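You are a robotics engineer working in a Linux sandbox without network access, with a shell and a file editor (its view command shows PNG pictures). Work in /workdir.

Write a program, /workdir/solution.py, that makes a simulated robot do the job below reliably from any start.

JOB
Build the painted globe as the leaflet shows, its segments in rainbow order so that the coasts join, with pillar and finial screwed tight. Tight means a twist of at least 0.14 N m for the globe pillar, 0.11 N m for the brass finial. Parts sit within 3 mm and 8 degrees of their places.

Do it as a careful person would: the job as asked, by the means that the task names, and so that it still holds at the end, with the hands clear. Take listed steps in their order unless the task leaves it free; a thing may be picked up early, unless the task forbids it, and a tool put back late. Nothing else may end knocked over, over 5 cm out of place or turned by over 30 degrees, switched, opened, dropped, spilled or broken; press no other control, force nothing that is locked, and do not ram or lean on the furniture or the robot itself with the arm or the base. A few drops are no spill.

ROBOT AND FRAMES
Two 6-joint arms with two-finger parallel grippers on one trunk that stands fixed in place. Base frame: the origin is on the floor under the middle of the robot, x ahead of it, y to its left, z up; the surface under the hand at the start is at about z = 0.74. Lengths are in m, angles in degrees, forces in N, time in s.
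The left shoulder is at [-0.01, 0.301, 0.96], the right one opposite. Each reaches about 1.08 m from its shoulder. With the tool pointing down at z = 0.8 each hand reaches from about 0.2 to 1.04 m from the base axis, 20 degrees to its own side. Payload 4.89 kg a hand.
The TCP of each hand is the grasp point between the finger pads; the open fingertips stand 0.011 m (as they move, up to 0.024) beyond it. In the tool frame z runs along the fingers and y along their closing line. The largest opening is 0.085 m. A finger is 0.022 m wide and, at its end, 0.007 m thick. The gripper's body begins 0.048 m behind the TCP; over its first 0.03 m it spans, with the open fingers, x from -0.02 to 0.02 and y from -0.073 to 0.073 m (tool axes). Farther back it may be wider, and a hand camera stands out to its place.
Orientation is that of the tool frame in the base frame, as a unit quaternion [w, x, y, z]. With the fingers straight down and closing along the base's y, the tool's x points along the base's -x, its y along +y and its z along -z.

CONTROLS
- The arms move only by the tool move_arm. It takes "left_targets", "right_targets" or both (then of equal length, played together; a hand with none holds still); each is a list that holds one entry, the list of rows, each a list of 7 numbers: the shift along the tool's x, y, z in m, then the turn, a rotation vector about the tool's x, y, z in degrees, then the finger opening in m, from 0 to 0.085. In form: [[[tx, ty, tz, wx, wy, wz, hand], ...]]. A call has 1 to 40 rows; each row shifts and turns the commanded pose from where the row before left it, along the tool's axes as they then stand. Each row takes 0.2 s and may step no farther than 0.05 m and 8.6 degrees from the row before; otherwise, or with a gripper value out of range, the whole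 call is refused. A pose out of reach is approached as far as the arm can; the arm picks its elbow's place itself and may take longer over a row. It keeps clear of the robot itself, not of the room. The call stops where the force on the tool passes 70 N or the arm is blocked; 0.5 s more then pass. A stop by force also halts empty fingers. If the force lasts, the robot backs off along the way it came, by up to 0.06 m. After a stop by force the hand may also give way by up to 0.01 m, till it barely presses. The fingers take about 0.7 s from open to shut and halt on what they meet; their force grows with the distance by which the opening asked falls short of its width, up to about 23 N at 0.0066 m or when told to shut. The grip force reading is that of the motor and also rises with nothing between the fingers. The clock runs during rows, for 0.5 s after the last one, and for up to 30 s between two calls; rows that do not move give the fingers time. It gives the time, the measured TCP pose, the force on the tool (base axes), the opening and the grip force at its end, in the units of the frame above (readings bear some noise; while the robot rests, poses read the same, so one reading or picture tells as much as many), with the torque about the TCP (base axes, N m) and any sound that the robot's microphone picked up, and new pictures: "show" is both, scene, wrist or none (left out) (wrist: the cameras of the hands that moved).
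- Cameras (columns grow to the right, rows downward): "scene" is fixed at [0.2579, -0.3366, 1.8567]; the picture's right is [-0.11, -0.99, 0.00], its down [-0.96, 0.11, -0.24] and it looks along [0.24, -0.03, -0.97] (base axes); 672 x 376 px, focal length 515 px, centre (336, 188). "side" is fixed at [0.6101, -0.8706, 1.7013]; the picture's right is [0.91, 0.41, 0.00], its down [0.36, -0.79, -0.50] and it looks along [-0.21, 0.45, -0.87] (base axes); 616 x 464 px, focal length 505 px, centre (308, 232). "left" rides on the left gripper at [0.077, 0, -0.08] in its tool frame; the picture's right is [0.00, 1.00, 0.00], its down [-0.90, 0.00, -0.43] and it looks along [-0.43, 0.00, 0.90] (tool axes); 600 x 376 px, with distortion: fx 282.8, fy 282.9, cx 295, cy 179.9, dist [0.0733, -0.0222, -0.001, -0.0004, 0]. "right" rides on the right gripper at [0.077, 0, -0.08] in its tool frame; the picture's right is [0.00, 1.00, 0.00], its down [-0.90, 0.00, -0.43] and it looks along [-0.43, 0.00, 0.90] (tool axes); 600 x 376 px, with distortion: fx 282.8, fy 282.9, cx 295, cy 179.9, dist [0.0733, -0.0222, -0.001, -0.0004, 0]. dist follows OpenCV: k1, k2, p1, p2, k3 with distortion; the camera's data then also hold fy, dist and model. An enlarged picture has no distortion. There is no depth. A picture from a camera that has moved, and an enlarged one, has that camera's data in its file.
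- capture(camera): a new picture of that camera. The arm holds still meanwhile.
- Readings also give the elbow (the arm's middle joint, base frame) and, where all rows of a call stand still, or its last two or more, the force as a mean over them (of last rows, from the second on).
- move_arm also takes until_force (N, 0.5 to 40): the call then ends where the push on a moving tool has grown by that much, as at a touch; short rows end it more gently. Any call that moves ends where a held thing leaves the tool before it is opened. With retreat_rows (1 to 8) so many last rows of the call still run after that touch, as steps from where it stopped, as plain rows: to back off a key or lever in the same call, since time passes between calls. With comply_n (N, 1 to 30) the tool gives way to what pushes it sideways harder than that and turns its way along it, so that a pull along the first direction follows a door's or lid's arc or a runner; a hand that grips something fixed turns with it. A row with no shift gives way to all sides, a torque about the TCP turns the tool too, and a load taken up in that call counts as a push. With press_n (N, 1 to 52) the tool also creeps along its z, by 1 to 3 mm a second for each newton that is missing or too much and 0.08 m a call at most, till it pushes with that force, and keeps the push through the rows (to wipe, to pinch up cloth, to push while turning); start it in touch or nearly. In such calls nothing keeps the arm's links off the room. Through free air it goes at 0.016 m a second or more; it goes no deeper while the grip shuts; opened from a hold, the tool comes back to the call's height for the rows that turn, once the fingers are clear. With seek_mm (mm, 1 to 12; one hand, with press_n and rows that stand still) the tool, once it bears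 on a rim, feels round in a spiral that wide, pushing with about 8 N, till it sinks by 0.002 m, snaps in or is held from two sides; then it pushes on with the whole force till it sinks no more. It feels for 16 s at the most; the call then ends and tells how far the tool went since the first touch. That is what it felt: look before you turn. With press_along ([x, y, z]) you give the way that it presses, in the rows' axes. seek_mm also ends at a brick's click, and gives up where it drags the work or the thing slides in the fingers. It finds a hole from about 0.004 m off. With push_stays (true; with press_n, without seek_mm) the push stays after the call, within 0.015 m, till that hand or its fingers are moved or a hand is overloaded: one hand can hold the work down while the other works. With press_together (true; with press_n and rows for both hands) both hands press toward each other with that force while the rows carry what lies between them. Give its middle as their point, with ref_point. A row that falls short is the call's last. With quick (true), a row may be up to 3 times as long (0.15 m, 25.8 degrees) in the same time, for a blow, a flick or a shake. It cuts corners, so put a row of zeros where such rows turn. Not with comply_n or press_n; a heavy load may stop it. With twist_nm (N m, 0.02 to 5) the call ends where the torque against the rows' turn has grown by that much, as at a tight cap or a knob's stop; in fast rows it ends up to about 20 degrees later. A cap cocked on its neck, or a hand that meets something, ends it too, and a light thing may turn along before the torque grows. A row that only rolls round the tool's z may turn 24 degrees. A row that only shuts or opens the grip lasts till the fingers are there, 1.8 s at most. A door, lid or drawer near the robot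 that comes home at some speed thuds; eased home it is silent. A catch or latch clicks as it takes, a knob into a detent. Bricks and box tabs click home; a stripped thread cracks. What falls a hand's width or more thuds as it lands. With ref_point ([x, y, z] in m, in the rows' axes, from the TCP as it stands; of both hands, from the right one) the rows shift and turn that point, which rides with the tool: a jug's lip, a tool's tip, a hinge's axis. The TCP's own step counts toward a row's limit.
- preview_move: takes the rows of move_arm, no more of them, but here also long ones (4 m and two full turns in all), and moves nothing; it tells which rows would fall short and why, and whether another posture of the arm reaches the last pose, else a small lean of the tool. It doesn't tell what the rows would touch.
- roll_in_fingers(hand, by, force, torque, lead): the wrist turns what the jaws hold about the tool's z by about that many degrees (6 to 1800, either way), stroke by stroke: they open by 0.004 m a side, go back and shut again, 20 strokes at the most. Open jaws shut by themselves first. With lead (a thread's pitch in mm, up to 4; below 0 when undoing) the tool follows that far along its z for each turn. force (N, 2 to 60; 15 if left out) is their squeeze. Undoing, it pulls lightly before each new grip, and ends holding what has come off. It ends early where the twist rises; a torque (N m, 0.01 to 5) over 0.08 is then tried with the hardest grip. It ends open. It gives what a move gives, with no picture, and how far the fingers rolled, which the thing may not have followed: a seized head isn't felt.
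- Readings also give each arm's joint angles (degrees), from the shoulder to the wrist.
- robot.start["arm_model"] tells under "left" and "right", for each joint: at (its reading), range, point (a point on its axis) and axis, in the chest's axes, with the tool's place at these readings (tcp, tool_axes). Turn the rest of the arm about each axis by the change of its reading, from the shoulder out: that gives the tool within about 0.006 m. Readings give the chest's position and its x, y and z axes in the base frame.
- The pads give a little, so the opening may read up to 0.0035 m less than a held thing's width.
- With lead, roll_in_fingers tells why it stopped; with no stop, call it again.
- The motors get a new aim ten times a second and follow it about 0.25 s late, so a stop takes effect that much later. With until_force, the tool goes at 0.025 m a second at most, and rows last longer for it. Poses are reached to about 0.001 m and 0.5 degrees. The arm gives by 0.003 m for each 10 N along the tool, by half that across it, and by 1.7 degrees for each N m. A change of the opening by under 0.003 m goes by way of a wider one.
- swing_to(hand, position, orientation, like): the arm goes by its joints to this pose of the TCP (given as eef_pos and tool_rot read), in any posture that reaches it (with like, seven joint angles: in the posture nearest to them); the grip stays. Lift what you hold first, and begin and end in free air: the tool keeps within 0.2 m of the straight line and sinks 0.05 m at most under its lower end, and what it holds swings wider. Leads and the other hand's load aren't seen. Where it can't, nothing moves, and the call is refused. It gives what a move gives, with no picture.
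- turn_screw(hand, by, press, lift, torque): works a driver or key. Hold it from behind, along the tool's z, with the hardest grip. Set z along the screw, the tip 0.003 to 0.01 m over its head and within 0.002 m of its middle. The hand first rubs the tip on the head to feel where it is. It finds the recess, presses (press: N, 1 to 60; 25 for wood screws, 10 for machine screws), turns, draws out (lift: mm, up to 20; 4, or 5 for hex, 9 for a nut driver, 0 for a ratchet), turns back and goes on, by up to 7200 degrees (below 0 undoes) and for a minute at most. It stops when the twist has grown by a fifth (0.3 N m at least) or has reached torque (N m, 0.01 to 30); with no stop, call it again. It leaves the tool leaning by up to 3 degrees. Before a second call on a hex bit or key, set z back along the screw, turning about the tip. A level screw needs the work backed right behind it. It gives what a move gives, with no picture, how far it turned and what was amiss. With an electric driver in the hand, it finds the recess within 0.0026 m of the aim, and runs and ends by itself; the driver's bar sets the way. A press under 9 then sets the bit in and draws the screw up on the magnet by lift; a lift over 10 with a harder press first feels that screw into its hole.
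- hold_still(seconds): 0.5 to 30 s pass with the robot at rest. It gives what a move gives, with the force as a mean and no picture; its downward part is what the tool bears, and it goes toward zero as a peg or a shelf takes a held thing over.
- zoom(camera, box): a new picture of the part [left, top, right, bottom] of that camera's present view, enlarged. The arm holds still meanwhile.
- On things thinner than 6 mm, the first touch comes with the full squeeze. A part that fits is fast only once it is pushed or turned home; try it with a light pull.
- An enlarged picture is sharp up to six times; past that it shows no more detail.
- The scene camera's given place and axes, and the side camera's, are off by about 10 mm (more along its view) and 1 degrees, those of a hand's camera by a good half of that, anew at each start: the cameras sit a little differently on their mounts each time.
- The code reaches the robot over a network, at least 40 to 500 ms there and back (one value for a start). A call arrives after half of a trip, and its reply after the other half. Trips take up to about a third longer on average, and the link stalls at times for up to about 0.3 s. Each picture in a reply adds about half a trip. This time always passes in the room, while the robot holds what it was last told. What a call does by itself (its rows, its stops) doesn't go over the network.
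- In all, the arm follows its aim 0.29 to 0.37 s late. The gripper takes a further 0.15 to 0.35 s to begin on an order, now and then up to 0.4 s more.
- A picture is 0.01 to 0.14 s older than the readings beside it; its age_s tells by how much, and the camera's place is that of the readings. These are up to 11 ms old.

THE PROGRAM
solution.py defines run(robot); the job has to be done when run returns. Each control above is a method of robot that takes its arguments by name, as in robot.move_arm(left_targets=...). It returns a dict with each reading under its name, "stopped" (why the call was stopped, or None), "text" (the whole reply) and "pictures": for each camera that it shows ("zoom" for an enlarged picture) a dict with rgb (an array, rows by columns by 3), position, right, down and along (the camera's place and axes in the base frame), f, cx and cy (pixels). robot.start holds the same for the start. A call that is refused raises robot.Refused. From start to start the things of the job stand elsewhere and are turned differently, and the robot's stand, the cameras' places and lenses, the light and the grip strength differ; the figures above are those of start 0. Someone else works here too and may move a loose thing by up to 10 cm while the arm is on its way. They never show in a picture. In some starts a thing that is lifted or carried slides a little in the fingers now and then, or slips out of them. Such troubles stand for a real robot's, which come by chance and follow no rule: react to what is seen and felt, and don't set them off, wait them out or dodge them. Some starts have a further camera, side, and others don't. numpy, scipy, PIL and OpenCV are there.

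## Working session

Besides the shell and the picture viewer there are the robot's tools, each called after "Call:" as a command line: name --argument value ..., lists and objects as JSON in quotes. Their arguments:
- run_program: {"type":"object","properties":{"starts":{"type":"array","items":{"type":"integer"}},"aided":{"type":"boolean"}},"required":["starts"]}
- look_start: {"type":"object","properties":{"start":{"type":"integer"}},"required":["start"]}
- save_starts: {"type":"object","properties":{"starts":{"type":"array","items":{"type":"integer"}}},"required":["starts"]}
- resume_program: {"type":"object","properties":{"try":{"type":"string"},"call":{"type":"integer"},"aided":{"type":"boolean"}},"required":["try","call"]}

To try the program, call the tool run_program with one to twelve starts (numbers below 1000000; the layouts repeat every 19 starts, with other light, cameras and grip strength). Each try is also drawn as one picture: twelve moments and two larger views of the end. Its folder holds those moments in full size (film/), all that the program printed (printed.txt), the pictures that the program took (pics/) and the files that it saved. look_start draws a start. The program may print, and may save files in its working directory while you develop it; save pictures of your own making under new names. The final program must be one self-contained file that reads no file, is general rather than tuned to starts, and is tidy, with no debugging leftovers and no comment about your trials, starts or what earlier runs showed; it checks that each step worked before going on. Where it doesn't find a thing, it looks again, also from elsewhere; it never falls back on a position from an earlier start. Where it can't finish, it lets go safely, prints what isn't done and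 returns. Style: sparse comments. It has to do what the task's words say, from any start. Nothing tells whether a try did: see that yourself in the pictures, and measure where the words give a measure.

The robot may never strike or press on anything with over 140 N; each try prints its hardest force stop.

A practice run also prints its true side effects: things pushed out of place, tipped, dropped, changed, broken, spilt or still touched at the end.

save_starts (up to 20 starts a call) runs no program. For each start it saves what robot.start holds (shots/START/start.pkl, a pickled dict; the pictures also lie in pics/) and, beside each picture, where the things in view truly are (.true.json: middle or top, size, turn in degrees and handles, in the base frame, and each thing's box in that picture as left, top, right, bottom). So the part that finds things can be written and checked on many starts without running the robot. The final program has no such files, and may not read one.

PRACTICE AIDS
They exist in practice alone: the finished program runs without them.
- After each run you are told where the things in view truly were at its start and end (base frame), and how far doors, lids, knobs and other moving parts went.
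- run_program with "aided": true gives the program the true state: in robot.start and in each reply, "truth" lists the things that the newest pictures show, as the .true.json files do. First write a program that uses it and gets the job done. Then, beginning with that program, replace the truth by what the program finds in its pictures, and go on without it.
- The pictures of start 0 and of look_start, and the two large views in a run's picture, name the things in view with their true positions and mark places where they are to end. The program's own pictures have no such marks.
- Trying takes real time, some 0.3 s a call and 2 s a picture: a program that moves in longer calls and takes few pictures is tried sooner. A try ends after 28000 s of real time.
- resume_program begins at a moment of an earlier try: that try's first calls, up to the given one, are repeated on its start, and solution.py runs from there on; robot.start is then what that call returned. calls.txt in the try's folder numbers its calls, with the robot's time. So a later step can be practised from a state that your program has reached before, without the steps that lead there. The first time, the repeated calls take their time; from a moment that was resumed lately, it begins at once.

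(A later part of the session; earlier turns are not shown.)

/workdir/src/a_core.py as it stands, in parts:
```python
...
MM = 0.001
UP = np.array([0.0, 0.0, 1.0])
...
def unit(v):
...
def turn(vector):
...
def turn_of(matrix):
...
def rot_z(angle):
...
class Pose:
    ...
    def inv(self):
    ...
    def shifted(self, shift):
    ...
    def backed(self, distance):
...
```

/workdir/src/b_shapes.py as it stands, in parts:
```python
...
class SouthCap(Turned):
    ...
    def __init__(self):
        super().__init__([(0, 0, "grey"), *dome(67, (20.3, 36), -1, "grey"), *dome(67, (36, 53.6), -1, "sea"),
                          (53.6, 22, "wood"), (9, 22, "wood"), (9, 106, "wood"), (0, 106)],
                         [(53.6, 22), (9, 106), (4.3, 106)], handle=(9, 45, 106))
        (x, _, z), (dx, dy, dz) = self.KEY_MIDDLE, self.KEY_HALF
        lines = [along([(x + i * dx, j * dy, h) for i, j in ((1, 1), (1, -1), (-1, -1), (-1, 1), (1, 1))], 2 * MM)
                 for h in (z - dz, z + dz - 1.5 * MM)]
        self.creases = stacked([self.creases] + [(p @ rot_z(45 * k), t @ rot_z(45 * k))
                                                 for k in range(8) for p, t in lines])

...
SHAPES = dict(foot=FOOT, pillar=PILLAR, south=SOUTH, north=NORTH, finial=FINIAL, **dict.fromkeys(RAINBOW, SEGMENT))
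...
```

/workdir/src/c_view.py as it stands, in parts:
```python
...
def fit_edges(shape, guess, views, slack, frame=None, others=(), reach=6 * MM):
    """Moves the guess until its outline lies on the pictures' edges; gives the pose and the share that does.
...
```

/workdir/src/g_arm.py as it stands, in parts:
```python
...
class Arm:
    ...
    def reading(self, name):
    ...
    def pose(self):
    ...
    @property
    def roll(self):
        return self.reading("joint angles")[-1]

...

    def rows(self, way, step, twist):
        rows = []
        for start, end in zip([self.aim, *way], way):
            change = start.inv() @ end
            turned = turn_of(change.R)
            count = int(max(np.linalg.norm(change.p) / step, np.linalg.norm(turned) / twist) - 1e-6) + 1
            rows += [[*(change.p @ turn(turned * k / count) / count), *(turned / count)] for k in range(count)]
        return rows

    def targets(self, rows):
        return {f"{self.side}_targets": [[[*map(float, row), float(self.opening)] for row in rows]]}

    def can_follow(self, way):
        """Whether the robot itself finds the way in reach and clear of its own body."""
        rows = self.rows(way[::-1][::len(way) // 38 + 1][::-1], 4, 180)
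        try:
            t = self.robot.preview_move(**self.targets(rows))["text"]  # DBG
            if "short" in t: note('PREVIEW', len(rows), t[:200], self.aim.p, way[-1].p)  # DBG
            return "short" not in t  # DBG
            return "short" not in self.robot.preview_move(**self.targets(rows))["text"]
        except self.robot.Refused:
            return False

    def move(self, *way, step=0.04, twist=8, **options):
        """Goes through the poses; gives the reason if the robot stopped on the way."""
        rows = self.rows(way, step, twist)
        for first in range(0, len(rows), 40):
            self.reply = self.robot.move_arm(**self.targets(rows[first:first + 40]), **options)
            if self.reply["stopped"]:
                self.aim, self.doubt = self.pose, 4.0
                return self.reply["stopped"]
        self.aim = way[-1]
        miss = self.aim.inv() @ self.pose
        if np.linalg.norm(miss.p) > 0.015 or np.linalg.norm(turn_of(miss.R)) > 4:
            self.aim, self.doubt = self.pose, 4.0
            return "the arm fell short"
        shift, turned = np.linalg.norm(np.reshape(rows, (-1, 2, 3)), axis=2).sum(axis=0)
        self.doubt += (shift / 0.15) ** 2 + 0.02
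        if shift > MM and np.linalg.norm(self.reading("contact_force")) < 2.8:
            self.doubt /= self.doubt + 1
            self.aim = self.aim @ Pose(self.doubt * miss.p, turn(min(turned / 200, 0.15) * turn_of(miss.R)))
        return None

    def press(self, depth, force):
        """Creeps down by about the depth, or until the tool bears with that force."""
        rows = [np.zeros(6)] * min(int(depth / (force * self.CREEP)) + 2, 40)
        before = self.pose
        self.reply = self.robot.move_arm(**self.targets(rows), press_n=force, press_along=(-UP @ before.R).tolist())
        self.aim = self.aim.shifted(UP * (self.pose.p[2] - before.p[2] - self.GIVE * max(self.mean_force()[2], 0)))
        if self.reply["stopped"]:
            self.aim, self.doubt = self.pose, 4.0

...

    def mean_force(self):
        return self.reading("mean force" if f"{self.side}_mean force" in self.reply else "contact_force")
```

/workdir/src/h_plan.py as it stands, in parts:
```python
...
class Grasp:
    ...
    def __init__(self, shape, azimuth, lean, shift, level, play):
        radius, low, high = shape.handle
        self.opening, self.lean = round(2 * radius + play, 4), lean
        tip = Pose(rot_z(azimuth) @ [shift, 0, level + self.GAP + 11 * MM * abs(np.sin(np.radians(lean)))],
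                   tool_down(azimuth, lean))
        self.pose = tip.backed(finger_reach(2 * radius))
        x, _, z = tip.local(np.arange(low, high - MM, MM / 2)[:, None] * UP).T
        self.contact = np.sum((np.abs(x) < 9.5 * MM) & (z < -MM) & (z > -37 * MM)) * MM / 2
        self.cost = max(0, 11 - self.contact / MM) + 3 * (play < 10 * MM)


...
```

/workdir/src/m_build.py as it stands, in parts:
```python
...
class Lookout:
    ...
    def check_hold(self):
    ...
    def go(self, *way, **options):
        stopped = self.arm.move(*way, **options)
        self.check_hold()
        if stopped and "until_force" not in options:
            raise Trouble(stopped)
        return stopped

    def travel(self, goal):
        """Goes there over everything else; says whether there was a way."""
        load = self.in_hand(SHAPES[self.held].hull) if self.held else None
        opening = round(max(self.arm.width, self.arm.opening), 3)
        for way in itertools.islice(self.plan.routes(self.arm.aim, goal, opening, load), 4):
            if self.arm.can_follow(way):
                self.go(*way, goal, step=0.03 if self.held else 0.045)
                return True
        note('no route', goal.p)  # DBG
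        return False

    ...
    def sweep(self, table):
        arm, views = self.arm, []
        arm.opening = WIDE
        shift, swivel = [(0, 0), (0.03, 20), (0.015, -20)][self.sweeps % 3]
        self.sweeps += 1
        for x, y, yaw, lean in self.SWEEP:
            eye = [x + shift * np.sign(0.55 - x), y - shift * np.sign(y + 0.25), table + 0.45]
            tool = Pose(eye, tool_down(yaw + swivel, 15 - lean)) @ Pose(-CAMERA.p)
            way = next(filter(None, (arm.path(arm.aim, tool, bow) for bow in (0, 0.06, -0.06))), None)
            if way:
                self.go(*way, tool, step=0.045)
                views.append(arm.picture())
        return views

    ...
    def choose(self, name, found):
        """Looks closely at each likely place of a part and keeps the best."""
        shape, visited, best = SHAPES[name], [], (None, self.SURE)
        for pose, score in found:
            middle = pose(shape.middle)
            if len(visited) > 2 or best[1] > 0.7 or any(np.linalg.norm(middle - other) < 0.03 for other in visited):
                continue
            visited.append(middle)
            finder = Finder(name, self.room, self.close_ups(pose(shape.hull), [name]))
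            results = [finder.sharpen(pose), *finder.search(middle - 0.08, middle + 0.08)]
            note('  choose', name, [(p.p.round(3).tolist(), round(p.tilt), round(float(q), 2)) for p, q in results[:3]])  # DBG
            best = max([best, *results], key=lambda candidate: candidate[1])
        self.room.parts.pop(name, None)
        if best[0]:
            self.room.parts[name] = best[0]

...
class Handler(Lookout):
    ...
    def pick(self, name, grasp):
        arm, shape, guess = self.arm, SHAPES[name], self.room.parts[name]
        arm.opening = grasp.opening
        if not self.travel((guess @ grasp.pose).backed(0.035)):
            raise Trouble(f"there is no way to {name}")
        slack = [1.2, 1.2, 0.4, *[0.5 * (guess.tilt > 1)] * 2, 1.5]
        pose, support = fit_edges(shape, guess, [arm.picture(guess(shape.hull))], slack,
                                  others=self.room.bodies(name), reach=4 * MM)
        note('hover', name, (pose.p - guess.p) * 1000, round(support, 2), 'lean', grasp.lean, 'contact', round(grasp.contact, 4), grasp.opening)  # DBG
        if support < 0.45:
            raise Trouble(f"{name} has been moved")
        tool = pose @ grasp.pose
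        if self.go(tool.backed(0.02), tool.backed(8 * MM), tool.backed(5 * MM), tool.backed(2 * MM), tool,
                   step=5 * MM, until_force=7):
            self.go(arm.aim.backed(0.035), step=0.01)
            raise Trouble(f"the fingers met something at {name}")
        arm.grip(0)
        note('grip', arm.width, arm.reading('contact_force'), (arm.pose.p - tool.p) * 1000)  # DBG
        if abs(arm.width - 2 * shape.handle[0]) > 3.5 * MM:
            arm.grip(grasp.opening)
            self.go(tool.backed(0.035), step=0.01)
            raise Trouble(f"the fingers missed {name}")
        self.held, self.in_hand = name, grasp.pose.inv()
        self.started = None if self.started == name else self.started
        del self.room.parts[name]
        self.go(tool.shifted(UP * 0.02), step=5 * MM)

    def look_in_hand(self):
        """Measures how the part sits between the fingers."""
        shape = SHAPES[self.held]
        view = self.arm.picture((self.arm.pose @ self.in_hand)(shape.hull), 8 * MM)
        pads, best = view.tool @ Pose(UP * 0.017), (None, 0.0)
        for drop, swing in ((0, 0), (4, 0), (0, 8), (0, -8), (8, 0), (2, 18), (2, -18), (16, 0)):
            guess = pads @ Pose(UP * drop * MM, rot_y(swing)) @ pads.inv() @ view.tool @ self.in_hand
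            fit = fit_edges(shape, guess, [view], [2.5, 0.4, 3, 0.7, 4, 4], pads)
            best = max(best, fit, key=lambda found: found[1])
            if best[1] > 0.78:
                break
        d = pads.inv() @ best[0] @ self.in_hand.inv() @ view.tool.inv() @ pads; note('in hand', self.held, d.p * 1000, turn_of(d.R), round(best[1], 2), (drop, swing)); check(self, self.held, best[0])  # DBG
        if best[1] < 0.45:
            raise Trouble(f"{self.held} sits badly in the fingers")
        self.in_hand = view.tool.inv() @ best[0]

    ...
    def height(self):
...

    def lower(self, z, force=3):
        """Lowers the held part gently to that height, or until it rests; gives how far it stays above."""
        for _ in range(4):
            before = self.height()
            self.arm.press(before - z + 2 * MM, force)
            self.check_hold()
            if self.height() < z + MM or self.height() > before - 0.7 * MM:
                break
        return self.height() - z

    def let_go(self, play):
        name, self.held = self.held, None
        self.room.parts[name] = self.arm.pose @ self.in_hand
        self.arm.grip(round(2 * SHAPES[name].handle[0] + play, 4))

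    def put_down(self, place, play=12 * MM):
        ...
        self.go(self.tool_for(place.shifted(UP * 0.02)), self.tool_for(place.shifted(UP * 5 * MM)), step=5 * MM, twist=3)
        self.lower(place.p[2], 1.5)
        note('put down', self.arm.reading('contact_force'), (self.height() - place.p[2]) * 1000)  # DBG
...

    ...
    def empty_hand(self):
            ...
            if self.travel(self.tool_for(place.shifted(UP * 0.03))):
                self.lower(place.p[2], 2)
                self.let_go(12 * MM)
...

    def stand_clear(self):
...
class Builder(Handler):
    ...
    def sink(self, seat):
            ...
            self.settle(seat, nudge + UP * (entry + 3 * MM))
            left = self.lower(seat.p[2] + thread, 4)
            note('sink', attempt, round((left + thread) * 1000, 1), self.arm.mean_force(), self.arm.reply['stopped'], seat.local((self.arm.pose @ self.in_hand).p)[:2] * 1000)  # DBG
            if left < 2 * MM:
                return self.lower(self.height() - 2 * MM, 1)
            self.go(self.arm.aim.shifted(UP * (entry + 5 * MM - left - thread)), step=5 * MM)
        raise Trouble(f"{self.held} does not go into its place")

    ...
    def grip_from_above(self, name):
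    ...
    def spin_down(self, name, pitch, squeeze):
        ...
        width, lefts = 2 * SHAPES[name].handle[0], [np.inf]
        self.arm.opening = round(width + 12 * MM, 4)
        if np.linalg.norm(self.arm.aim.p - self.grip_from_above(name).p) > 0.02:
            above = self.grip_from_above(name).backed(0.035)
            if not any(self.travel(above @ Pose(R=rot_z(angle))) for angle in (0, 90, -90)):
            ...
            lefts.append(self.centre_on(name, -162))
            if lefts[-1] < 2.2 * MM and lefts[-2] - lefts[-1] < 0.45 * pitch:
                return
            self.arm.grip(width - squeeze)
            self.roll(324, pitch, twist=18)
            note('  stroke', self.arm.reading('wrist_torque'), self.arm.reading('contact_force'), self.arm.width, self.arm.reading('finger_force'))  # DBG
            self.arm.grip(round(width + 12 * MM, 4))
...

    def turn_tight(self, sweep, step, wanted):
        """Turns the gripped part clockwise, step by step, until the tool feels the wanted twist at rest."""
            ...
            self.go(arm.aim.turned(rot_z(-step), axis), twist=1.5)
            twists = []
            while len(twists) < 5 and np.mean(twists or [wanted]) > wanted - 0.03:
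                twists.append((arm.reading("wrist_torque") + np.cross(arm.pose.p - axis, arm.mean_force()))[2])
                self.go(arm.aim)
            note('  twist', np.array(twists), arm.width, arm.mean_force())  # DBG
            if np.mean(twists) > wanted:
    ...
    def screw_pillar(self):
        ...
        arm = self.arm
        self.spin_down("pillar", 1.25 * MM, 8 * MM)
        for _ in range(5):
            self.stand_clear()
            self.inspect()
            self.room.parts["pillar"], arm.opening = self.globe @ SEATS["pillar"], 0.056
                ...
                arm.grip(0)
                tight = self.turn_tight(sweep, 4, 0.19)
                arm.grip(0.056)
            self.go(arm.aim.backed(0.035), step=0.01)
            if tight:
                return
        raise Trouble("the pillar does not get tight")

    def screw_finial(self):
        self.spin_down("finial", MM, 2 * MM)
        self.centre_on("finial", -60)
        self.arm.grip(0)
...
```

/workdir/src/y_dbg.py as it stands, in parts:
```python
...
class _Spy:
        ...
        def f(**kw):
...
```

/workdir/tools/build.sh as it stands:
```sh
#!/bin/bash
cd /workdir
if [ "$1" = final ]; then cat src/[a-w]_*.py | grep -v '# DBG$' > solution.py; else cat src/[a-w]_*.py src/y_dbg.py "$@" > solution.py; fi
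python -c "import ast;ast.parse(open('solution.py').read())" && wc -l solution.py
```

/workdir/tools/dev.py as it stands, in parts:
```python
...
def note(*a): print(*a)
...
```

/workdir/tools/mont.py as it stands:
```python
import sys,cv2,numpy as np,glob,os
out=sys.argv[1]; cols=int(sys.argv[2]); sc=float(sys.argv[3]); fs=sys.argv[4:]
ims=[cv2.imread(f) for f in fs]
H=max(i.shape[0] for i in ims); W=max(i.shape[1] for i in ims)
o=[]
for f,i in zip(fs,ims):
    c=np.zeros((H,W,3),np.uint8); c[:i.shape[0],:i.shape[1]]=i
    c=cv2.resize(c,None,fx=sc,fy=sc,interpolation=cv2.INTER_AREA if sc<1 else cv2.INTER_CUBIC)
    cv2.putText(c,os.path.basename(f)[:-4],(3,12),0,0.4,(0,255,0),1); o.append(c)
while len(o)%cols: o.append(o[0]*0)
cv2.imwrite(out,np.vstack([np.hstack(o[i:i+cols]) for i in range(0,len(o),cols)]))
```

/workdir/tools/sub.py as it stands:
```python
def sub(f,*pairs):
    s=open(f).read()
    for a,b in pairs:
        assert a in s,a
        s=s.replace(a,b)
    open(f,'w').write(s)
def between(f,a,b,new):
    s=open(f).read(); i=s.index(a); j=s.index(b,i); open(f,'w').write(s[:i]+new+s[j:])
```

```bash
cd /workdir; cat > tools/lg.sh <<'E'
#!/bin/bash
grep -v -E '^\[[0-9]+ [0-9]+s\]   (choose )?[a-z]+ \[\(' runs/$1/log.txt | cut -c1-${2:-200}
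E
chmod +x tools/lg.sh; tools/lg.sh 018_start2 | head -120 | grep -v 'vs truth' | head -105
```

```text
[40 58s] survey 18 1613 [-3.6  -2.54 13.15] [ 0.14  0.27 -0.01] [(array([ 0.67, -0.29]), 1, np.float64(0.217)), (array([0.69, 0.26]), 0, np.float64(0.173))]
[43 90s] no route [ 0.28 -0.41  1.05]
[58 109s] globe [ 0.48 -0.37 -0.66] 0.0 0.83 [ 496.07 -250.3   739.6 ] 0.0
[67 118s] locate pillar 3 0.61 [ 508.69 -394.8   739.15] 0.0
[70 125s] hover pillar [ 0.21  0.86 -0.02] 0.9 lean 0 contact 0.036 0.022
[72 129s] grip 0.0081 [-0.1  0.1 -0.2] [0.98 0.17 0.47]
[76 134s] in hand pillar [1.16 0.17 5.08] [ 0.04  0.84 -0.06] 0.86 (0, 0)
[77 134s] line up [-0.24  0.55  0.  ] 0.0 0.98
[85 146s] sink 0 17.9 [0.63 0.05 4.03] None [ 0.03 -1.57]
[87 147s] in hand pillar [0.44 0.02 2.81] [-0.2   0.02  0.11] 0.9 (0, 0)
[95 158s] sink 1 8.4 [-1.51  2.86  4.07] None [-0.02  0.6 ]
[97 159s] in hand pillar [ 1.08 -0.02  2.15] [ 0.14  0.11 -0.17] 0.91 (0, 0)
[105 171s] sink 2 6.8 [-2.37 -0.44  2.63] None [ 0.02 -0.34]
[108 175s] thread pillar 5.1 0.98 0.91 [ 4.13 -0.3 ] [-0.05  0.1 ]
[112 185s]   stroke [-0.02 -0.02  0.04] [ 0.  -0.3 -0.3] 0.0076 25.2
[114 186s] thread pillar 3.5 0.99 0.84 [-0.47  0.06] [ 0.08 -0.  ]
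[118 197s]   stroke [-0.05  0.08  0.04] [ 1.   1.2 -0.4] 0.0079 24.8
[120 198s] thread pillar 2.3 0.99 0.92 [-1.26 -0.21] [-0.02  0.06]
[124 209s]   stroke [0.   0.   0.03] [ 1.2  0.9 -0.5] 0.008 24.7
[126 210s] thread pillar 0.4 1.0 0.89 [-1.91  0.56] [0.09 0.02]
[130 221s]   stroke [ 0.02 -0.02  0.04] [ 0.4 -0.7  3.4] 0.0076 24.8
[132 222s] thread pillar -0.1 0.99 0.86 [-0.65  0.19] [ 0.03 -0.  ]
[144 241s] globe [-0.04 -0.27  0.25] 0.0 0.86 [ 497.29 -252.43  739.85] 0.0
[144 241s] inspect pillar [-0.02 -0.1   0.35] [-0.04  0.04  0.  ] 0.94
[146 247s] collar 120 32
[150 254s]   twist [0.04] 0.0352 [ 0.41 -2.93  0.36]
[152 256s]   twist [0.05] 0.0352 [ 1.38 -2.11 -0.11]
[154 258s]   twist [0.] 0.0352 [0.29 0.3  0.27]
[156 261s]   twist [0.01] 0.0352 [-0.05 -0.13  0.04]
[158 263s]   twist [0.04] 0.0352 [ 3.86 -0.06  0.23]
[160 265s]   twist [0.01] 0.0352 [ 0.99 -1.92  0.39]
[162 268s]   twist [0.04] 0.0352 [0.29 0.2  0.03]
[164 270s]   twist [-0.] 0.0352 [-2.96 -1.68  0.6 ]
[176 289s] globe [-0.12  0.37 -0.15] 0.0 0.85 [ 497.17 -252.06  739.71] 0.0
[176 289s] inspect pillar [ 0.07 -0.09  0.31] [-0.03  0.03  0.  ] 0.94
[178 296s] collar 120 32
[182 302s]   twist [0.] 0.0348 [ 0.74 -2.24 -0.36]
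[184 304s]   twist [0.02] 0.0348 [0.29 0.42 0.37]
[186 307s]   twist [0.02] 0.0348 [0.39 0.14 0.  ]
[188 309s]   twist [0.01] 0.0348 [-3.04 -1.9  -0.27]
[190 311s]   twist [0.01] 0.0348 [ 0.4  -2.45  3.8 ]
[192 314s]   twist [0.04] 0.0348 [ 0.37 -2.55  3.25]
[194 316s]   twist [0.03] 0.0348 [-0.02 -0.2   0.12]
[196 318s]   twist [0.02] 0.0348 [ 1.88 -2.28  0.01]
[208 338s] globe [0.23 0.45 0.06] 0.0 0.86 [ 497.4  -251.61  739.77] 0.0
[208 338s] inspect pillar [ 0.07 -0.04  0.18] [-0.02  0.02  0.  ] 0.93
[210 343s] collar 120 32
[214 349s]   twist [0.04] 0.0344 [-2.15 -2.31  0.37]
[216 352s]   twist [0.06] 0.0344 [-0.57 -0.27 -0.26]
[218 354s]   twist [-0.01] 0.0344 [-2.81 -1.7   0.6 ]
[220 356s]   twist [0.01] 0.0344 [-0.03 -0.4  -0.06]
[222 358s]   twist [0.02] 0.0344 [-2.87 -1.64  0.25]
[224 360s]   twist [0.03] 0.0344 [-0.43  0.18 -0.07]
[226 363s]   twist [0.04] 0.0344 [-3.47 -2.66 -0.12]
[228 365s]   twist [0.04] 0.0344 [-3.08 -2.41 -0.15]
[240 384s] globe [0.25 0.39 0.09] 0.0 0.89 [ 497.65 -251.22  739.86] 0.0
[240 384s] inspect pillar [ 0.05 -0.05 -0.05] [-0.08  0.03  0.  ] 0.96
[242 390s] collar 120 32
[246 397s]   twist [0.06] 0.0348 [ 0.17  0.31 -0.19]
[248 399s]   twist [0.02] 0.0348 [-1.46  2.08 -0.01]
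[250 402s]   twist [0.05] 0.0348 [-0.02 -0.23  0.03]
[252 404s]   twist [0.06] 0.0348 [-0.29 -0.37  0.12]
[254 406s]   twist [0.07] 0.0348 [-2.96 -1.74  0.18]
[256 408s]   twist [0.07] 0.0348 [-2.52 -1.36  0.67]
[258 411s]   twist [0.05] 0.0348 [-3.78 -1.97 -0.01]
[260 413s]   twist [0.03] 0.0348 [-0.27  0.35  0.07]
[272 432s] globe [0.52 0.41 0.05] 0.0 0.86 [ 498.17 -250.82  739.91] 0.0
[272 432s] inspect pillar [ 0.03 -0.07 -0.09] [-0.06  0.04  0.  ] 0.96
[274 437s] collar 120 32
[278 443s]   twist [0.03] 0.0347 [-0.12  0.35 -0.17]
[280 445s]   twist [-0.02] 0.0347 [0.25 0.14 0.12]
[282 448s]   twist [0.07] 0.0347 [ 0.31  0.   -0.23]
[284 450s]   twist [0.09] 0.0347 [-0.03  0.41  0.11]
[286 453s]   twist [0.1] 0.0347 [ 0.51 -0.58 -0.39]
[288 455s]   twist [-0.] 0.0347 [ 0.27 -0.8  -1.72]
[290 458s]   twist [0.03] 0.0347 [ 0.1   1.52 -0.17]
[292 460s]   twist [0.07] 0.0347 [-0.37 -0.43  0.1 ]
Looking again: the pillar does not get tight
[331 519s] survey 18 2451 [-4.18 -2.92 14.55] [ 0.2   0.33 -0.02] [(array([ 0.67, -0.31]), 0, np.float64(0.23)), (array([0.69, 0.31]), 0, np.float64(0.216))]
[334 527s] no route [ 0.28 -0.41  1.05]
[349 547s] globe [-0.06  0.12 -0.69] 0.0 0.81 [ 497.38 -250.26  739.74] 0.0
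[358 557s] globe [ 0.23 -0.07  0.  ] 0.0 0.88 [ 497.61 -250.33  739.75] 0.0
[358 557s] inspect pillar [-0.01  0.06 -0.42] [-0.04  0.11  0.  ] 0.95
[361 562s] thread pillar -0.7 1.0 0.91 [ 0.28 -1.99] [-0.03 -0.16]
[365 577s]   stroke [-0.03 -0.01  0.06] [-0.5  1.   8.1] 0.0492 2.8
[367 583s] thread pillar -1.0 0.99 0.67 [-0.52  0.69] [ 0.53 -0.9 ]
[379 602s] globe [-0.66 -0.5  -0.05] 0.0 0.88 [ 497.54 -250.95  739.7 ] 0.0
[379 602s] inspect pillar [ 0.01 -0.09 -0.16] [-0.03  0.01  0.  ] 0.95
[381 608s] collar 120 32
[386 615s]   twist [0.19 0.12] 0.0348 [-1.95 -2.28  0.5 ]
[392 621s]   twist [0.2  0.18 0.15 0.19 0.18] 0.0348 [ 0.06  0.34 -0.18]
[398 627s]   twist [0.19 0.2  0.17 0.17 0.17] 0.0346 [ 0.07  0.06 -0.08]
[404 633s]   twist [0.22 0.26 0.22 0.21 0.2 ] 0.0346 [0.35 0.23 0.02]
[416 652s] globe [0.8  1.14 0.2 ] 0.0 0.84 [ 498.34 -249.81  739.9 ] 0.0
[416 652s] inspect pillar [ 0.1  -0.04 -0.15] [-0.07  0.02  0.  ] 0.94
[422 659s] no route [ 0.36 -0.3   1.05]
[425 664s] locate south 3 0.9 [ 404.88 -116.17  739.42] 0.1
[428 672s] hover south [-0.03  0.34  0.16] 0.96 lean 0 contact 0.036 0.032
[430 676s] grip 0.0177 [-0.6  0.5  0.1] [-0.87 -0.33 -0.41]
[434 682s] in hand south [ 0.86  0.13 -0.58] [  0.1   -0.47 -10.55] 0.93 (0, 0)
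```

```bash
cd /workdir; tools/lg.sh 018_start13 260| head -30; tools/lg.sh 018_start11 | grep -E 'hover|twist|collar|sink|PREV|in hand south' -A0 | grep -v '^--' | head -40
```

```text
[40 63s] survey 18 797 [-5.24 -0.57 -2.82] [-0.02 -0.04 -0.47] [(array([ 0.77, -0.34]), 10, np.float64(0.229)), (array([0.74, 0.21]), 0, np.float64(0.172))]
[44 95s] PREVIEW 16 right hand would fall short: row 15 (row 15: the arm would meet the other arm; short by 0.017 m and 2.0 degrees; no clear posture reaches the last pose from here; it does with the tool turned by [7.0, [0.5  0.09 1.05] [0.2  0.36 1.05]
[45 95s] PREVIEW 16 right hand would fall short: row 15 (row 15: the arm would meet the other arm; short by 0.017 m and 2.0 degrees; no clear posture reaches the last pose from here; it does with the tool turned by [7.0, [0.5  0.09 1.05] [0.2  0.36 1.05]
[46 95s] PREVIEW 16 right hand would fall short: row 15 (row 15: the arm would meet the other arm; short by 0.017 m and 2.0 degrees; no clear posture reaches the last pose from here; it does with the tool turned by [7.0, [0.5  0.09 1.05] [0.2  0.36 1.05]
[47 95s] PREVIEW 16 right hand would fall short: row 15 (row 15: the arm would meet the other arm; short by 0.017 m and 2.0 degrees; no clear posture reaches the last pose from here; it does with the tool turned by [7.0, [0.5  0.09 1.05] [0.2  0.36 1.05]
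[47 95s] no route [0.2  0.36 1.05]
[51 100s] PREVIEW 15 right hand would fall short: row 12, 13, 14 (row 12: the arm would meet the other arm; short by 0.009 m and 4.0 degrees; no clear posture reaches the last pose from here; it does with the tool turned  [0.31 0.4  1.05] [0.2  0.24 1.05]
[52 100s] PREVIEW 15 right hand would fall short: row 12, 13, 14 (row 12: the arm would meet the other arm; short by 0.009 m and 4.0 degrees; no clear posture reaches the last pose from here; it does with the tool turned  [0.31 0.4  1.05] [0.2  0.24 1.05]
[53 100s] PREVIEW 15 right hand would fall short: row 12, 13, 14 (row 12: the arm would meet the other arm; short by 0.009 m and 4.0 degrees; no clear posture reaches the last pose from here; it does with the tool turned  [0.31 0.4  1.05] [0.2  0.24 1.05]
[54 100s] PREVIEW 15 right hand would fall short: row 12, 13, 14 (row 12: the arm would meet the other arm; short by 0.009 m and 4.0 degrees; no clear posture reaches the last pose from here; it does with the tool turned  [0.31 0.4  1.05] [0.2  0.24 1.05]
[54 100s] no route [0.2  0.24 1.05]
[75 134s] globe [ 0.04 -0.19 -0.78] 0.0 0.85 [ 606.28 -261.71  740.99] 0.0
[84 145s] locate pillar 3 0.7 [ 574.27 -466.36  740.  ] 0.1
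      vs truth [ 0.5 -0.3 -0. ] yaw 0.0 tilt 0.1 0 [0.74, 0.94]
[87 149s] hover pillar [1.32 0.52 0.04] 0.28 lean 0 contact 0.036 0.022
Looking again: pillar has been moved
[124 206s] survey 18 1012 [-4.98 -0.83 -1.93] [ 0.03 -0.06 -0.48] [(array([ 0.77, -0.34]), 10, np.float64(0.227)), (array([0.74, 0.27]), -1, np.float64(0.227))]
[137 229s] PREVIEW 16 right hand would fall short: row 15 (row 15: the arm would meet the other arm; short by 0.02 m and 3.0 degrees; no clear posture reaches the last pose from here; it does with the tool turned by [7.0,  [0.5  0.09 1.05] [0.2  0.36 1.05]
[138 229s] PREVIEW 16 right hand would fall short: row 15 (row 15: the arm would meet the other arm; short by 0.02 m and 3.0 degrees; no clear posture reaches the last pose from here; it does with the tool turned by [7.0,  [0.5  0.09 1.05] [0.2  0.36 1.05]
[139 229s] PREVIEW 16 right hand would fall short: row 15 (row 15: the arm would meet the other arm; short by 0.02 m and 3.0 degrees; no clear posture reaches the last pose from here; it does with the tool turned by [7.0,  [0.5  0.09 1.05] [0.2  0.36 1.05]
[140 229s] PREVIEW 16 right hand would fall short: row 15 (row 15: the arm would meet the other arm; short by 0.02 m and 3.0 degrees; no clear posture reaches the last pose from here; it does with the tool turned by [7.0,  [0.5  0.09 1.05] [0.2  0.36 1.05]
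[140 229s] no route [0.2  0.36 1.05]
[144 234s] PREVIEW 15 right hand would fall short: row 12, 13, 14 (row 12: the arm would meet the other arm; short by 0.01 m and 4.0 degrees; no clear posture reaches the last pose from here; it does with the tool turned b [0.31 0.4  1.05] [0.2  0.24 1.05]
[145 234s] PREVIEW 15 right hand would fall short: row 12, 13, 14 (row 12: the arm would meet the other arm; short by 0.01 m and 4.0 degrees; no clear posture reaches the last pose from here; it does with the tool turned b [0.31 0.4  1.05] [0.2  0.24 1.05]
[146 234s] PREVIEW 15 right hand would fall short: row 12, 13, 14 (row 12: the arm would meet the other arm; short by 0.01 m and 4.0 degrees; no clear posture reaches the last pose from here; it does with the tool turned b [0.31 0.4  1.05] [0.2  0.24 1.05]
[147 234s] PREVIEW 15 right hand would fall short: row 12, 13, 14 (row 12: the arm would meet the other arm; short by 0.01 m and 4.0 degrees; no clear posture reaches the last pose from here; it does with the tool turned b [0.31 0.4  1.05] [0.2  0.24 1.05]
[147 234s] no route [0.2  0.24 1.05]
[159 255s] globe [ 0.08 -0.13 -0.99] 0.0 0.86 [ 606.36 -261.66  740.7 ] 0.0
[168 266s] locate pillar 3 0.77 [ 574.22 -466.3   740.36] 0.2
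      vs truth [ 0.5 -0.3  0.4] yaw 0.0 tilt 0.2 0 [0.74, 0.94]
[70 145s] hover pillar [0.53 1.52 0.07] 0.42 lean 0 contact 0.036 0.022
[137 262s] hover pillar [ 0.52  0.12 -0.05] 0.9 lean 0 contact 0.036 0.022
[151 286s] sink 0 3.9 [0.45 0.58 0.55] None [0.61 0.44]
[198 393s] collar 120 16
[203 402s]   twist [0.18 0.13] 0.035 [-0.35 -0.68  3.38]
[209 409s]   twist [0.2  0.19 0.13 0.12 0.13] 0.035 [-2.89  0.66  3.89]
[215 416s]   twist [0.27 0.19 0.22 0.22 0.15] 0.035 [1.41 1.5  3.5 ]
[239 463s] hover south [ 0.16 -0.42 -0.01] 0.95 lean 0 contact 0.036 0.032
[245 474s] in hand south [-0.1  -0.08 -0.06] [-0.08 -0.24 -1.17] 0.95 (0, 0)
[257 517s] sink 0 20.2 [-0.15  0.09  3.24] None [0.07 0.68]
[259 524s] in hand south [ 0.02 -0.02  0.02] [ 0.   -0.07 -0.2 ] 0.96 (0, 0)
[264 557s] sink 1 20.2 [ 1.3  -0.89  2.8 ] None [-0.46  0.1 ]
[266 564s] in hand south [-0.02  0.    0.03] [ 0.02 -0.03 -0.14] 0.96 (0, 0)
[274 606s] sink 2 42.5 [2.25 0.73 0.38] None [0.75 0.42]
[276 612s] in hand south [ 0.02 -0.   -0.01] [ 0.01 -0.29 -0.16] 0.97 (0, 0)
[281 647s] sink 3 20.1 [ 0.67 -1.36  0.86] None [-0.5 -0.1]
[283 653s] in hand south [-0.03  0.02 -0.03] [ 0.08  0.43 -0.14] 0.95 (0, 0)
[293 693s] sink 4 20.0 [-0.44 -0.19  3.44] None [-0.52  0.39]
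[295 700s] in hand south [-0.02 -0.    0.01] [-0.08  0.18 -0.08] 0.96 (0, 0)
[301 739s] sink 5 67.0 [ 1.64 -1.72  0.45] None [ 0.19 -0.86]
[375 884s] hover south [0.29 0.24 0.16] 0.88 lean 0 contact 0.036 0.032
[383 900s] in hand south [-1.49 -0.09 -0.58] [-0.19 -0.33 -1.42] 0.89 (0, 0)
[394 946s] sink 0 60.6 [2.45 0.43 0.5 ] None [ 1.08 -0.17]
[396 951s] in hand south [-0.08 -0.05  0.04] [ 0.06 -0.03 -0.17] 0.89 (0, 0)
[401 988s] sink 1 27.3 [-2.32  0.89  0.43] None [-0.53  0.1 ]
[403 994s] in hand south [-0.02  0.01  0.01] [ 0.06  0.13 -0.15] 0.88 (0, 0)
[410 1030s] sink 2 20.8 [-1.24 -0.57  3.25] None [ 0.12 -0.29]
[412 1037s] in hand south [-0. -0.  0.] [ 0.   -0.03 -0.08] 0.88 (0, 0)
[417 1074s] sink 3 47.5 [-2.29  0.05  0.36] None [-1.42 -0.81]
[419 1080s] in hand south [-0.1   0.01 -0.  ] [ 0.15  0.93 -0.14] 0.87 (0, 0)
[424 1118s] sink 4 63.7 [-1.32  1.58  0.71] None [-0.29  0.37]
[426 1123s] in hand south [-0.02  0.    0.03] [-0.18 -0.16 -0.07] 0.88 (0, 0)
[436 1168s] sink 5 50.8 [-0.95 -1.96  0.27] None [-0.11 -0.9 ]
```

```bash
cd /workdir; tools/lg.sh 018_start2 | sed -n '8,28p' | grep -B1 'vs truth'; tools/lg.sh 018_start2 | grep -E 'sink' | tail -12;  tools/lg.sh 018_start13 | grep -E -A2 'hover|locate' | tail -12;  tools/lg.sh 018_start42 | grep -E -A1 'twist|thread|collar' | grep -v -E '^--' | head -40; tools/lg.sh 018_start11 | grep -A1 'in hand south' | head -4
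```

```text
[76 134s] in hand pillar [1.16 0.17 5.08] [ 0.04  0.84 -0.06] 0.86 (0, 0)
      vs truth [-1.6  0.2  5.5] yaw 0.0 tilt 0.8 0 [0.782, 0.982]
--
[87 147s] in hand pillar [0.44 0.02 2.81] [-0.2   0.02  0.11] 0.9 (0, 0)
      vs truth [-1.9  0.2  2.5] yaw -0.0 tilt 0.2 0 [0.774, 0.975]
--
[97 159s] in hand pillar [ 1.08 -0.02  2.15] [ 0.14  0.11 -0.17] 0.91 (0, 0)
      vs truth [-2.2  1.1  0.3] yaw 0.0 tilt 0.2 0 [0.774, 0.974]
--
[108 175s] thread pillar 5.1 0.98 0.91 [ 4.13 -0.3 ] [-0.05  0.1 ]
      vs truth [-1.7 -0.1 -0.3] yaw 0.0 tilt 0.0 0 [0.767, 0.967]
--
[114 186s] thread pillar 3.5 0.99 0.84 [-0.47  0.06] [ 0.08 -0.  ]
      vs truth [-1.4 -0.5 -0.9] yaw 0.0 tilt 0.0 0 [0.766, 0.966]
--
[120 198s] thread pillar 2.3 0.99 0.92 [-1.26 -0.21] [-0.02  0.06]
      vs truth [-1.1  0.1 -1.1] yaw 0.0 tilt 0.0 0 [0.765, 0.965]
--
[126 210s] thread pillar 0.4 1.0 0.89 [-1.91  0.56] [0.09 0.02]
      vs truth [-0.6 -0.  -2. ] yaw -0.0 tilt 0.0 0 [0.764, 0.964]
[446 722s] sink 0 20.7 [-1.16 -0.15  3.69] None [ 0.36 -0.19]
[455 764s] sink 1 20.6 [-1.14 -0.43  2.17] None [0.71 0.34]
[462 806s] sink 2 75.1 [-1.99 -1.25  1.07] None [1.43 0.15]
[473 851s] sink 3 95.1 [-2.2   0.53  2.13] None [-0.17  0.26]
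[480 891s] sink 4 20.7 [-0.8  -0.03  1.6 ] None [0.35 0.49]
[488 935s] sink 5 96.5 [-1.91 -1.18  1.89] None [ 0.43 -0.76]
[589 1123s] sink 0 21.2 [-0.78 -0.29  3.63] None [0.64 0.04]
[597 1167s] sink 1 47.5 [-2.32 -0.35  0.46] None [0.75 0.82]
[605 1210s] sink 2 35.0 [-1.14 -2.06  0.55] None [1.26 0.44]
[612 1252s] sink 3 68.7 [-1.26  1.94  1.26] None [-0.42  0.56]
[621 1290s] sink 4 21.5 [-0.87 -0.28  3.38] None [0.83 1.1 ]
[632 1338s] sink 5 79.0 [-2.29  0.59  1.  ] None [ 0.09 -0.85]
--
[168 266s] locate pillar 3 0.77 [ 574.22 -466.3   740.36] 0.2
      vs truth [ 0.5 -0.3  0.4] yaw 0.0 tilt 0.2 0 [0.74, 0.94]
[171 270s] hover pillar [ 0.19 -0.06  0.02] 0.79 lean 0 contact 0.036 0.022
Looking again: the fingers met something at pillar
[210 331s] survey 18 960 [-4.91 -1.78 -0.99] [-0.04 -0.06 -0.45] [(array([ 0.77, -0.33]), 9, np.float64(0.228)), (array([0.74, 0.26]), 0, np.float64(0.214))]
--
[237 373s] locate pillar 3 0.75 [ 573.84 -466.58  740.07] 0.2
      vs truth [ 0.2 -0.6  0.1] yaw 0.0 tilt 0.2 0 [0.74, 0.94]
[240 378s] hover pillar [0.27 0.23 0.05] 0.83 lean 0 contact 0.036 0.022
Looking again: the fingers met something at pillar
Not done: pillar, south, red, orange, yellow, green, teal, blue, purple, pink, north, finial
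[82 172s] thread pillar 3.4 1.0 0.94 [ 0.06 -0.23] [ 0.06 -0.03]
      vs truth [-1.  -1.2 -2.8] yaw -0.0 tilt 0.0 0 [0.767, 0.967]
[88 185s] thread pillar 3.9 0.98 0.93 [ 0.42 -0.51] [0.04 0.01]
      vs truth [-0.9 -1.1 -1.3] yaw -0.0 tilt 0.0 0 [0.766, 0.966]
[94 198s] thread pillar 3.0 0.97 0.92 [ 0.62 -0.43] [0.02 0.  ]
      vs truth [-1.1 -1.1 -1.3] yaw -0.0 tilt 0.0 0 [0.765, 0.965]
[100 212s] thread pillar 2.0 0.98 0.91 [0.39 0.26] [0.11 0.06]
      vs truth [-1.1 -0.9 -1.2] yaw 0.0 tilt 0.0 0 [0.764, 0.964]
[106 226s] thread pillar 1.1 0.99 0.93 [ 0.43 -0.14] [0.12 0.03]
      vs truth [-0.6 -1.2 -1.1] yaw -0.0 tilt 0.0 0 [0.763, 0.963]
[112 240s] thread pillar 0.4 0.99 0.94 [-7.02 -2.82] [ 0.14 -0.01]
      vs truth [-1.1 -1.  -0.8] yaw -0.0 tilt 0.0 0 [0.762, 0.963]
[118 253s] thread pillar 0.2 0.99 0.91 [ 0.81 -0.2 ] [0.11 0.03]
      vs truth [-0.4 -1.1 -1.1] yaw -0.0 tilt 0.0 0 [0.762, 0.963]
[132 286s] collar 120 32
[140 298s]   twist [0.16 0.17 0.16 0.16 0.11] 0.0353 [-0.97 -0.07  4.6 ]
[146 305s]   twist [0.22 0.17 0.17 0.15 0.16] 0.0353 [-0.96 -0.03  3.85]
[152 313s]   twist [0.24 0.22 0.22 0.17 0.17] 0.0353 [-0.15 -0.45  4.18]
[164 336s] globe [ 0.25  0.46 -0.59] 0.0 0.9 [ 502.72 -247.92  738.2 ] 0.0
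[245 474s] in hand south [-0.1  -0.08 -0.06] [-0.08 -0.24 -1.17] 0.95 (0, 0)
      vs truth [ 0.   1.2 -0.1] yaw -0.2 tilt 0.1 0 [0.98, 1.086]
--
[259 524s] in hand south [ 0.02 -0.02  0.02] [ 0.   -0.07 -0.2 ] 0.96 (0, 0)
```

```bash
cd /workdir; sed -n 357,368p runs/018_start2/calls.txt | tr '\n' ';'; cat > tools/pic.py <<'E'
import sys,glob
d='runs/'+sys.argv[1]; z=[int(l.split()[0]) for l in open(d+'/calls.txt') if l.strip().endswith('zoom')]; f=sorted(glob.glob(d+'/pics/*_zoom.png'),key=lambda s:int(s.split('/')[-1].split('_')[0]))
if len(z)!=len(f): print('count',len(z),len(f),file=sys.stderr)
print(' '.join(f[z.index(int(n))] for n in sys.argv[2:]))
E
python tools/mont.py v/a.png 2 0.9 $(python tools/pic.py 018_start2 361 367) $(python tools/pic.py 018_start13 87 171); sed -n 169,175p runs/018_start13/calls.txt | tr '\n' ';'
```

```text
357 556.6 s move_arm;358 556.6 s zoom;359 557.1 s preview_move;360 561.6 s move_arm;361 561.7 s zoom;362 564.1 s move_arm;363 566.6 s move_arm;364 572.4 s move_arm;365 576.8 s move_arm;366 583.3 s move_arm;367 583.4 s zoom;368 584.4 s move_arm;169 266.1 s preview_move;170 270.4 s move_arm;171 270.5 s zoom;172 272.1 s move_arm;173 273.7 s move_arm;174 275.8 s move_arm;175 278.0 s move_arm;
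```

View /workdir/v/a.png

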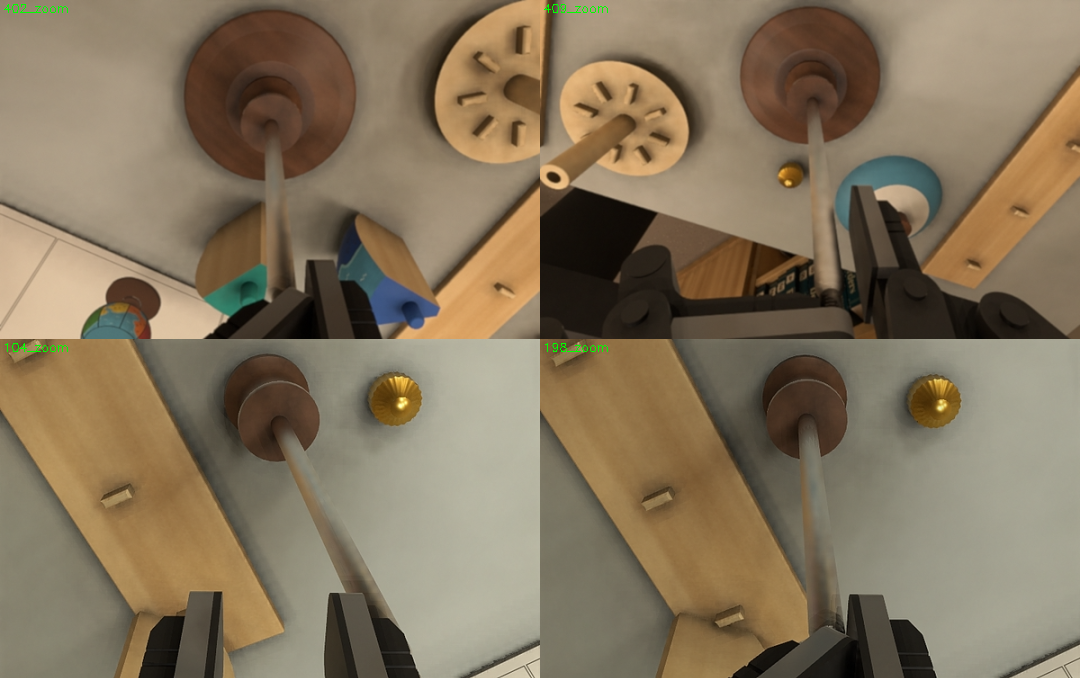

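```bash
cd /workdir; grep choose runs/018_start13/log.txt | head -4 | cut -c1-200; python - <<'E'
exec(open('tools/sub.py').read())
between('src/g_arm.py','    def rows(','    def targets','''    def rows(self, way, step, twist):
        """The arm lags behind its rows, so it is given time at each corner."""
        rows, last = [], np.zeros(6)
        for start, end in zip([self.aim, *way], way):
            change = start.inv() @ end
            turned = turn_of(change.R)
            count = int(max(np.linalg.norm(change.p) / step, np.linalg.norm(turned) / twist) - 1e-6) + 1
            pace = np.r_[end.p - start.p, start.R @ turned * 3 * MM] / count
            if np.linalg.norm(last) > 2 * MM and unit(last) @ unit(pace) < 0.8:
                rows += [np.zeros(6)] * 3
            rows += [[*(change.p @ turn(turned * k / count) / count), *(turned / count)] for k in range(count)]
            last = pace
        return rows

''')
sub('src/g_arm.py',("        rows = self.rows(way[::-1][::len(way) // 38 + 1][::-1], 4, 180)\n","        rows = list(filter(any, self.rows(way[::-1][::len(way) // 38 + 1][::-1], 4, 180))) or [np.zeros(6)]\n"),
("(-UP @ before.R)","(-UP @ self.aim.R)"),
('''        self.aim = self.aim.shifted(UP * (self.pose.p[2] - before.p[2] - self.GIVE * max(self.mean_force()[2], 0)))
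''','''        push = max(self.reading("contact_force")[2], 0)
        self.aim = self.aim.shifted(UP * (self.pose.p[2] - before.p[2] - self.GIVE * push))
'''),
('''            self.aim, self.doubt = self.pose, 4.0

    def grip''','''            self.aim, self.doubt = self.pose, 4.0
        return push > 0.65 * force

    def grip'''),
('Creeps down by about the depth, or until the tool bears with that force.','Creeps down by about the depth; says whether the tool bears on something with that force.'),
('''            self.reply = self.robot.move_arm(**self.targets(rows[first:first + 40]), **options)
''','''            self.reply = self.robot.move_arm(**self.targets(rows[first:first + 40]), **options)
            if self.reply["stopped"]: note('STOP', self.reply["stopped"][:100], self.reading('contact_force'), self.pose.p)  # DBG
'''))
sub('src/b_shapes.py',("handle=(9, 45, 106)","handle=(9, 91, 106)"))
sub('src/h_plan.py',('''        self.cost = max(''','''        self.hover = max(0.035, shape.height - level + 0.01)
        self.cost = max('''))
f='src/m_build.py'
sub(f,("self.go(*way, goal, step=","self.go(*way, step="),("self.go(*way, tool, step=0.045)","self.go(*way, step=0.045)"),
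("(guess @ grasp.pose).backed(0.035)","(guess @ grasp.pose).backed(grasp.hover)"),
("best[1] > 0.7 or","best[1] > 0.6 or"),
('''        if self.go(tool.backed(0.02), tool.backed(8 * MM), tool.backed(5 * MM), tool.backed(2 * MM), tool,
                   step=5 * MM, until_force=7):''','''        way = [tool.backed(distance) for distance in (grasp.hover - 5 * MM, 9 * MM, 5 * MM, 2 * MM, 0)]
        if self.go(*way, step=5 * MM, until_force=7):'''),
("[2.5, 0.4, 3, 0.7, 4, 4], pads)","slack, pads)"),
("        for drop, swing in (","        slack = [2.5, 0.4, 5, 0.7, 4, 4]\n        for drop, swing in ("),
('''                break
        d = pads''','''                break
        best = fit_edges(shape, best[0], [view], slack, pads, reach=2 * MM)
        d = pads'''),
("view.tool @ Pose(UP * 0.017), (None, 0.0)","view.tool @ Pose(UP * 0.017), (view.tool @ self.in_hand, 0.0)"),
("self.lower(place.p[2], 1.5)","self.lower(place.p[2], 2.5)"),("self.lower(place.p[2], 2)","self.lower(place.p[2], 2.5)"),
("self.grip_from_above(name).backed(0.035)","self.grip_from_above(name).backed(0.06)"),
('''            left = self.lower(seat.p[2] + thread, 4)
''','''            if entry > 0.03 and not self.arm.press(0.019, 4):
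                self.go(self.arm.aim.shifted(UP * (seat.p[2] + 6 * MM - self.height())), step=4 * MM, until_force=9)
            left = self.lower(seat.p[2] + thread, 4)
'''),
('''                return self.lower(self.height() - 2 * MM, 1)
''','''                return
'''),
('''        if stopped and "until_force" not in options:''','''        if stopped and not options.keys() & {"until_force", "twist_nm"}:'''),
('''        self.spin_down("pillar", 1.25 * MM, 8 * MM)
        for _ in range(5):
''','''        for _ in range(5):
            self.spin_down("pillar", 1.25 * MM, 8 * MM)
'''),
('''            if tight:
                return
''','''            if tight:
                return
            self.stand_clear()
'''),
('self.turn_tight(sweep, 4, 0.19)','self.turn_tight(sweep, 4, 0.18)'),
('''                arm.grip(0)
                tight''','''                arm.grip(0)
                self.go(arm.aim.shifted(UP * -1.5 * MM))
                tight'''),
('''            while len(twists) < 5 and np.mean(twists or [wanted]) > wanted - 0.03:
                twists.append((arm.reading("wrist_torque") + np.cross(arm.pose.p - axis, arm.mean_force()))[2])
                self.go(arm.aim)
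''','''            while len(twists) < 4 and np.mean(twists) > wanted - 0.02:
                self.go(arm.aim)
                twists.append(arm.twist_about(axis))
'''),("            twists = []\n","            twists = [arm.twist_about(axis)]\n"),
('MM, 2 * MM)\n        self.centre_on','MM, 2.5 * MM)\n        self.centre_on'))
sub('src/g_arm.py',('''    def mean_force(self):
''','''    def twist_about(self, point):
        return (self.reading("wrist_torque") + np.cross(self.pose.p - point, self.reading("contact_force")))[2]

    def mean_force(self):  # DBG
'''),('''else "contact_force")
''','''else "contact_force")  # DBG
'''))
between(f,'    def lower','    def let_go','''    def lower(self, z, force):
        """Lowers the held part gently until it rests, at about that height; gives how far it stays above."""
        for _ in range(3):
            if self.arm.press(max(self.height() - z, 0) + 2.5 * MM, force):
                break
        left = self.height() - z
        self.arm.press(MM, 1)
        self.check_hold()
        return left

''')
between(f,'    def roll(','        self.arm.opening = round(width','''    def roll(self, angle, pitch=0.0, twist=22, **options):
        way = [self.arm.aim @ Pose(UP * pitch * a / 360, rot_z(a)) for a in np.linspace(0, angle, 4)[1:]]
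        return self.go(*way, twist=twist, **options)

    def spin_down(self, name, pitch, squeeze):
        """Turns a part down its thread, stroke by stroke, until it bears."""
        width, lefts, bears = 2 * SHAPES[name].handle[0], [np.inf] * 2, False
''')
sub(f,('''            if lefts[-1] < 2.2 * MM and lefts[-2] - lefts[-1] < 0.45 * pitch:''','''            if lefts[-1] < 2.5 * MM and bears or max(lefts[-3:]) < 0.3 * MM:'''),
("            self.roll(324, pitch, twist=18)\n","            bears = self.roll(324, pitch, twist=18, twist_nm=0.05)\n"))
E
tools/build.sh
```

```text
[57 107s]   choose finial [([0.447, 0.3, 0.741], 1, 0.38), ([0.447, 0.3, 0.741], 1, 0.38), ([0.444, 0.305, 0.745], 52, 0.25)]
[66 122s]   choose finial [([0.6, -0.409, 0.74], 0, 0.69), ([0.6, -0.409, 0.74], 0, 0.71), ([0.6, -0.409, 0.74], 0, 0.7)]
[133 223s]   choose finial [([0.6, -0.409, 0.741], 0, 0.7), ([0.6, -0.409, 0.741], 0, 0.69), ([0.593, -0.413, 0.744], 63, 0.37)]
[150 241s]   choose finial [([0.447, 0.3, 0.741], 1, 0.38), ([0.447, 0.3, 0.741], 0, 0.38), ([0.453, 0.303, 0.745], 54, 0.24)]
1656 solution.py
```

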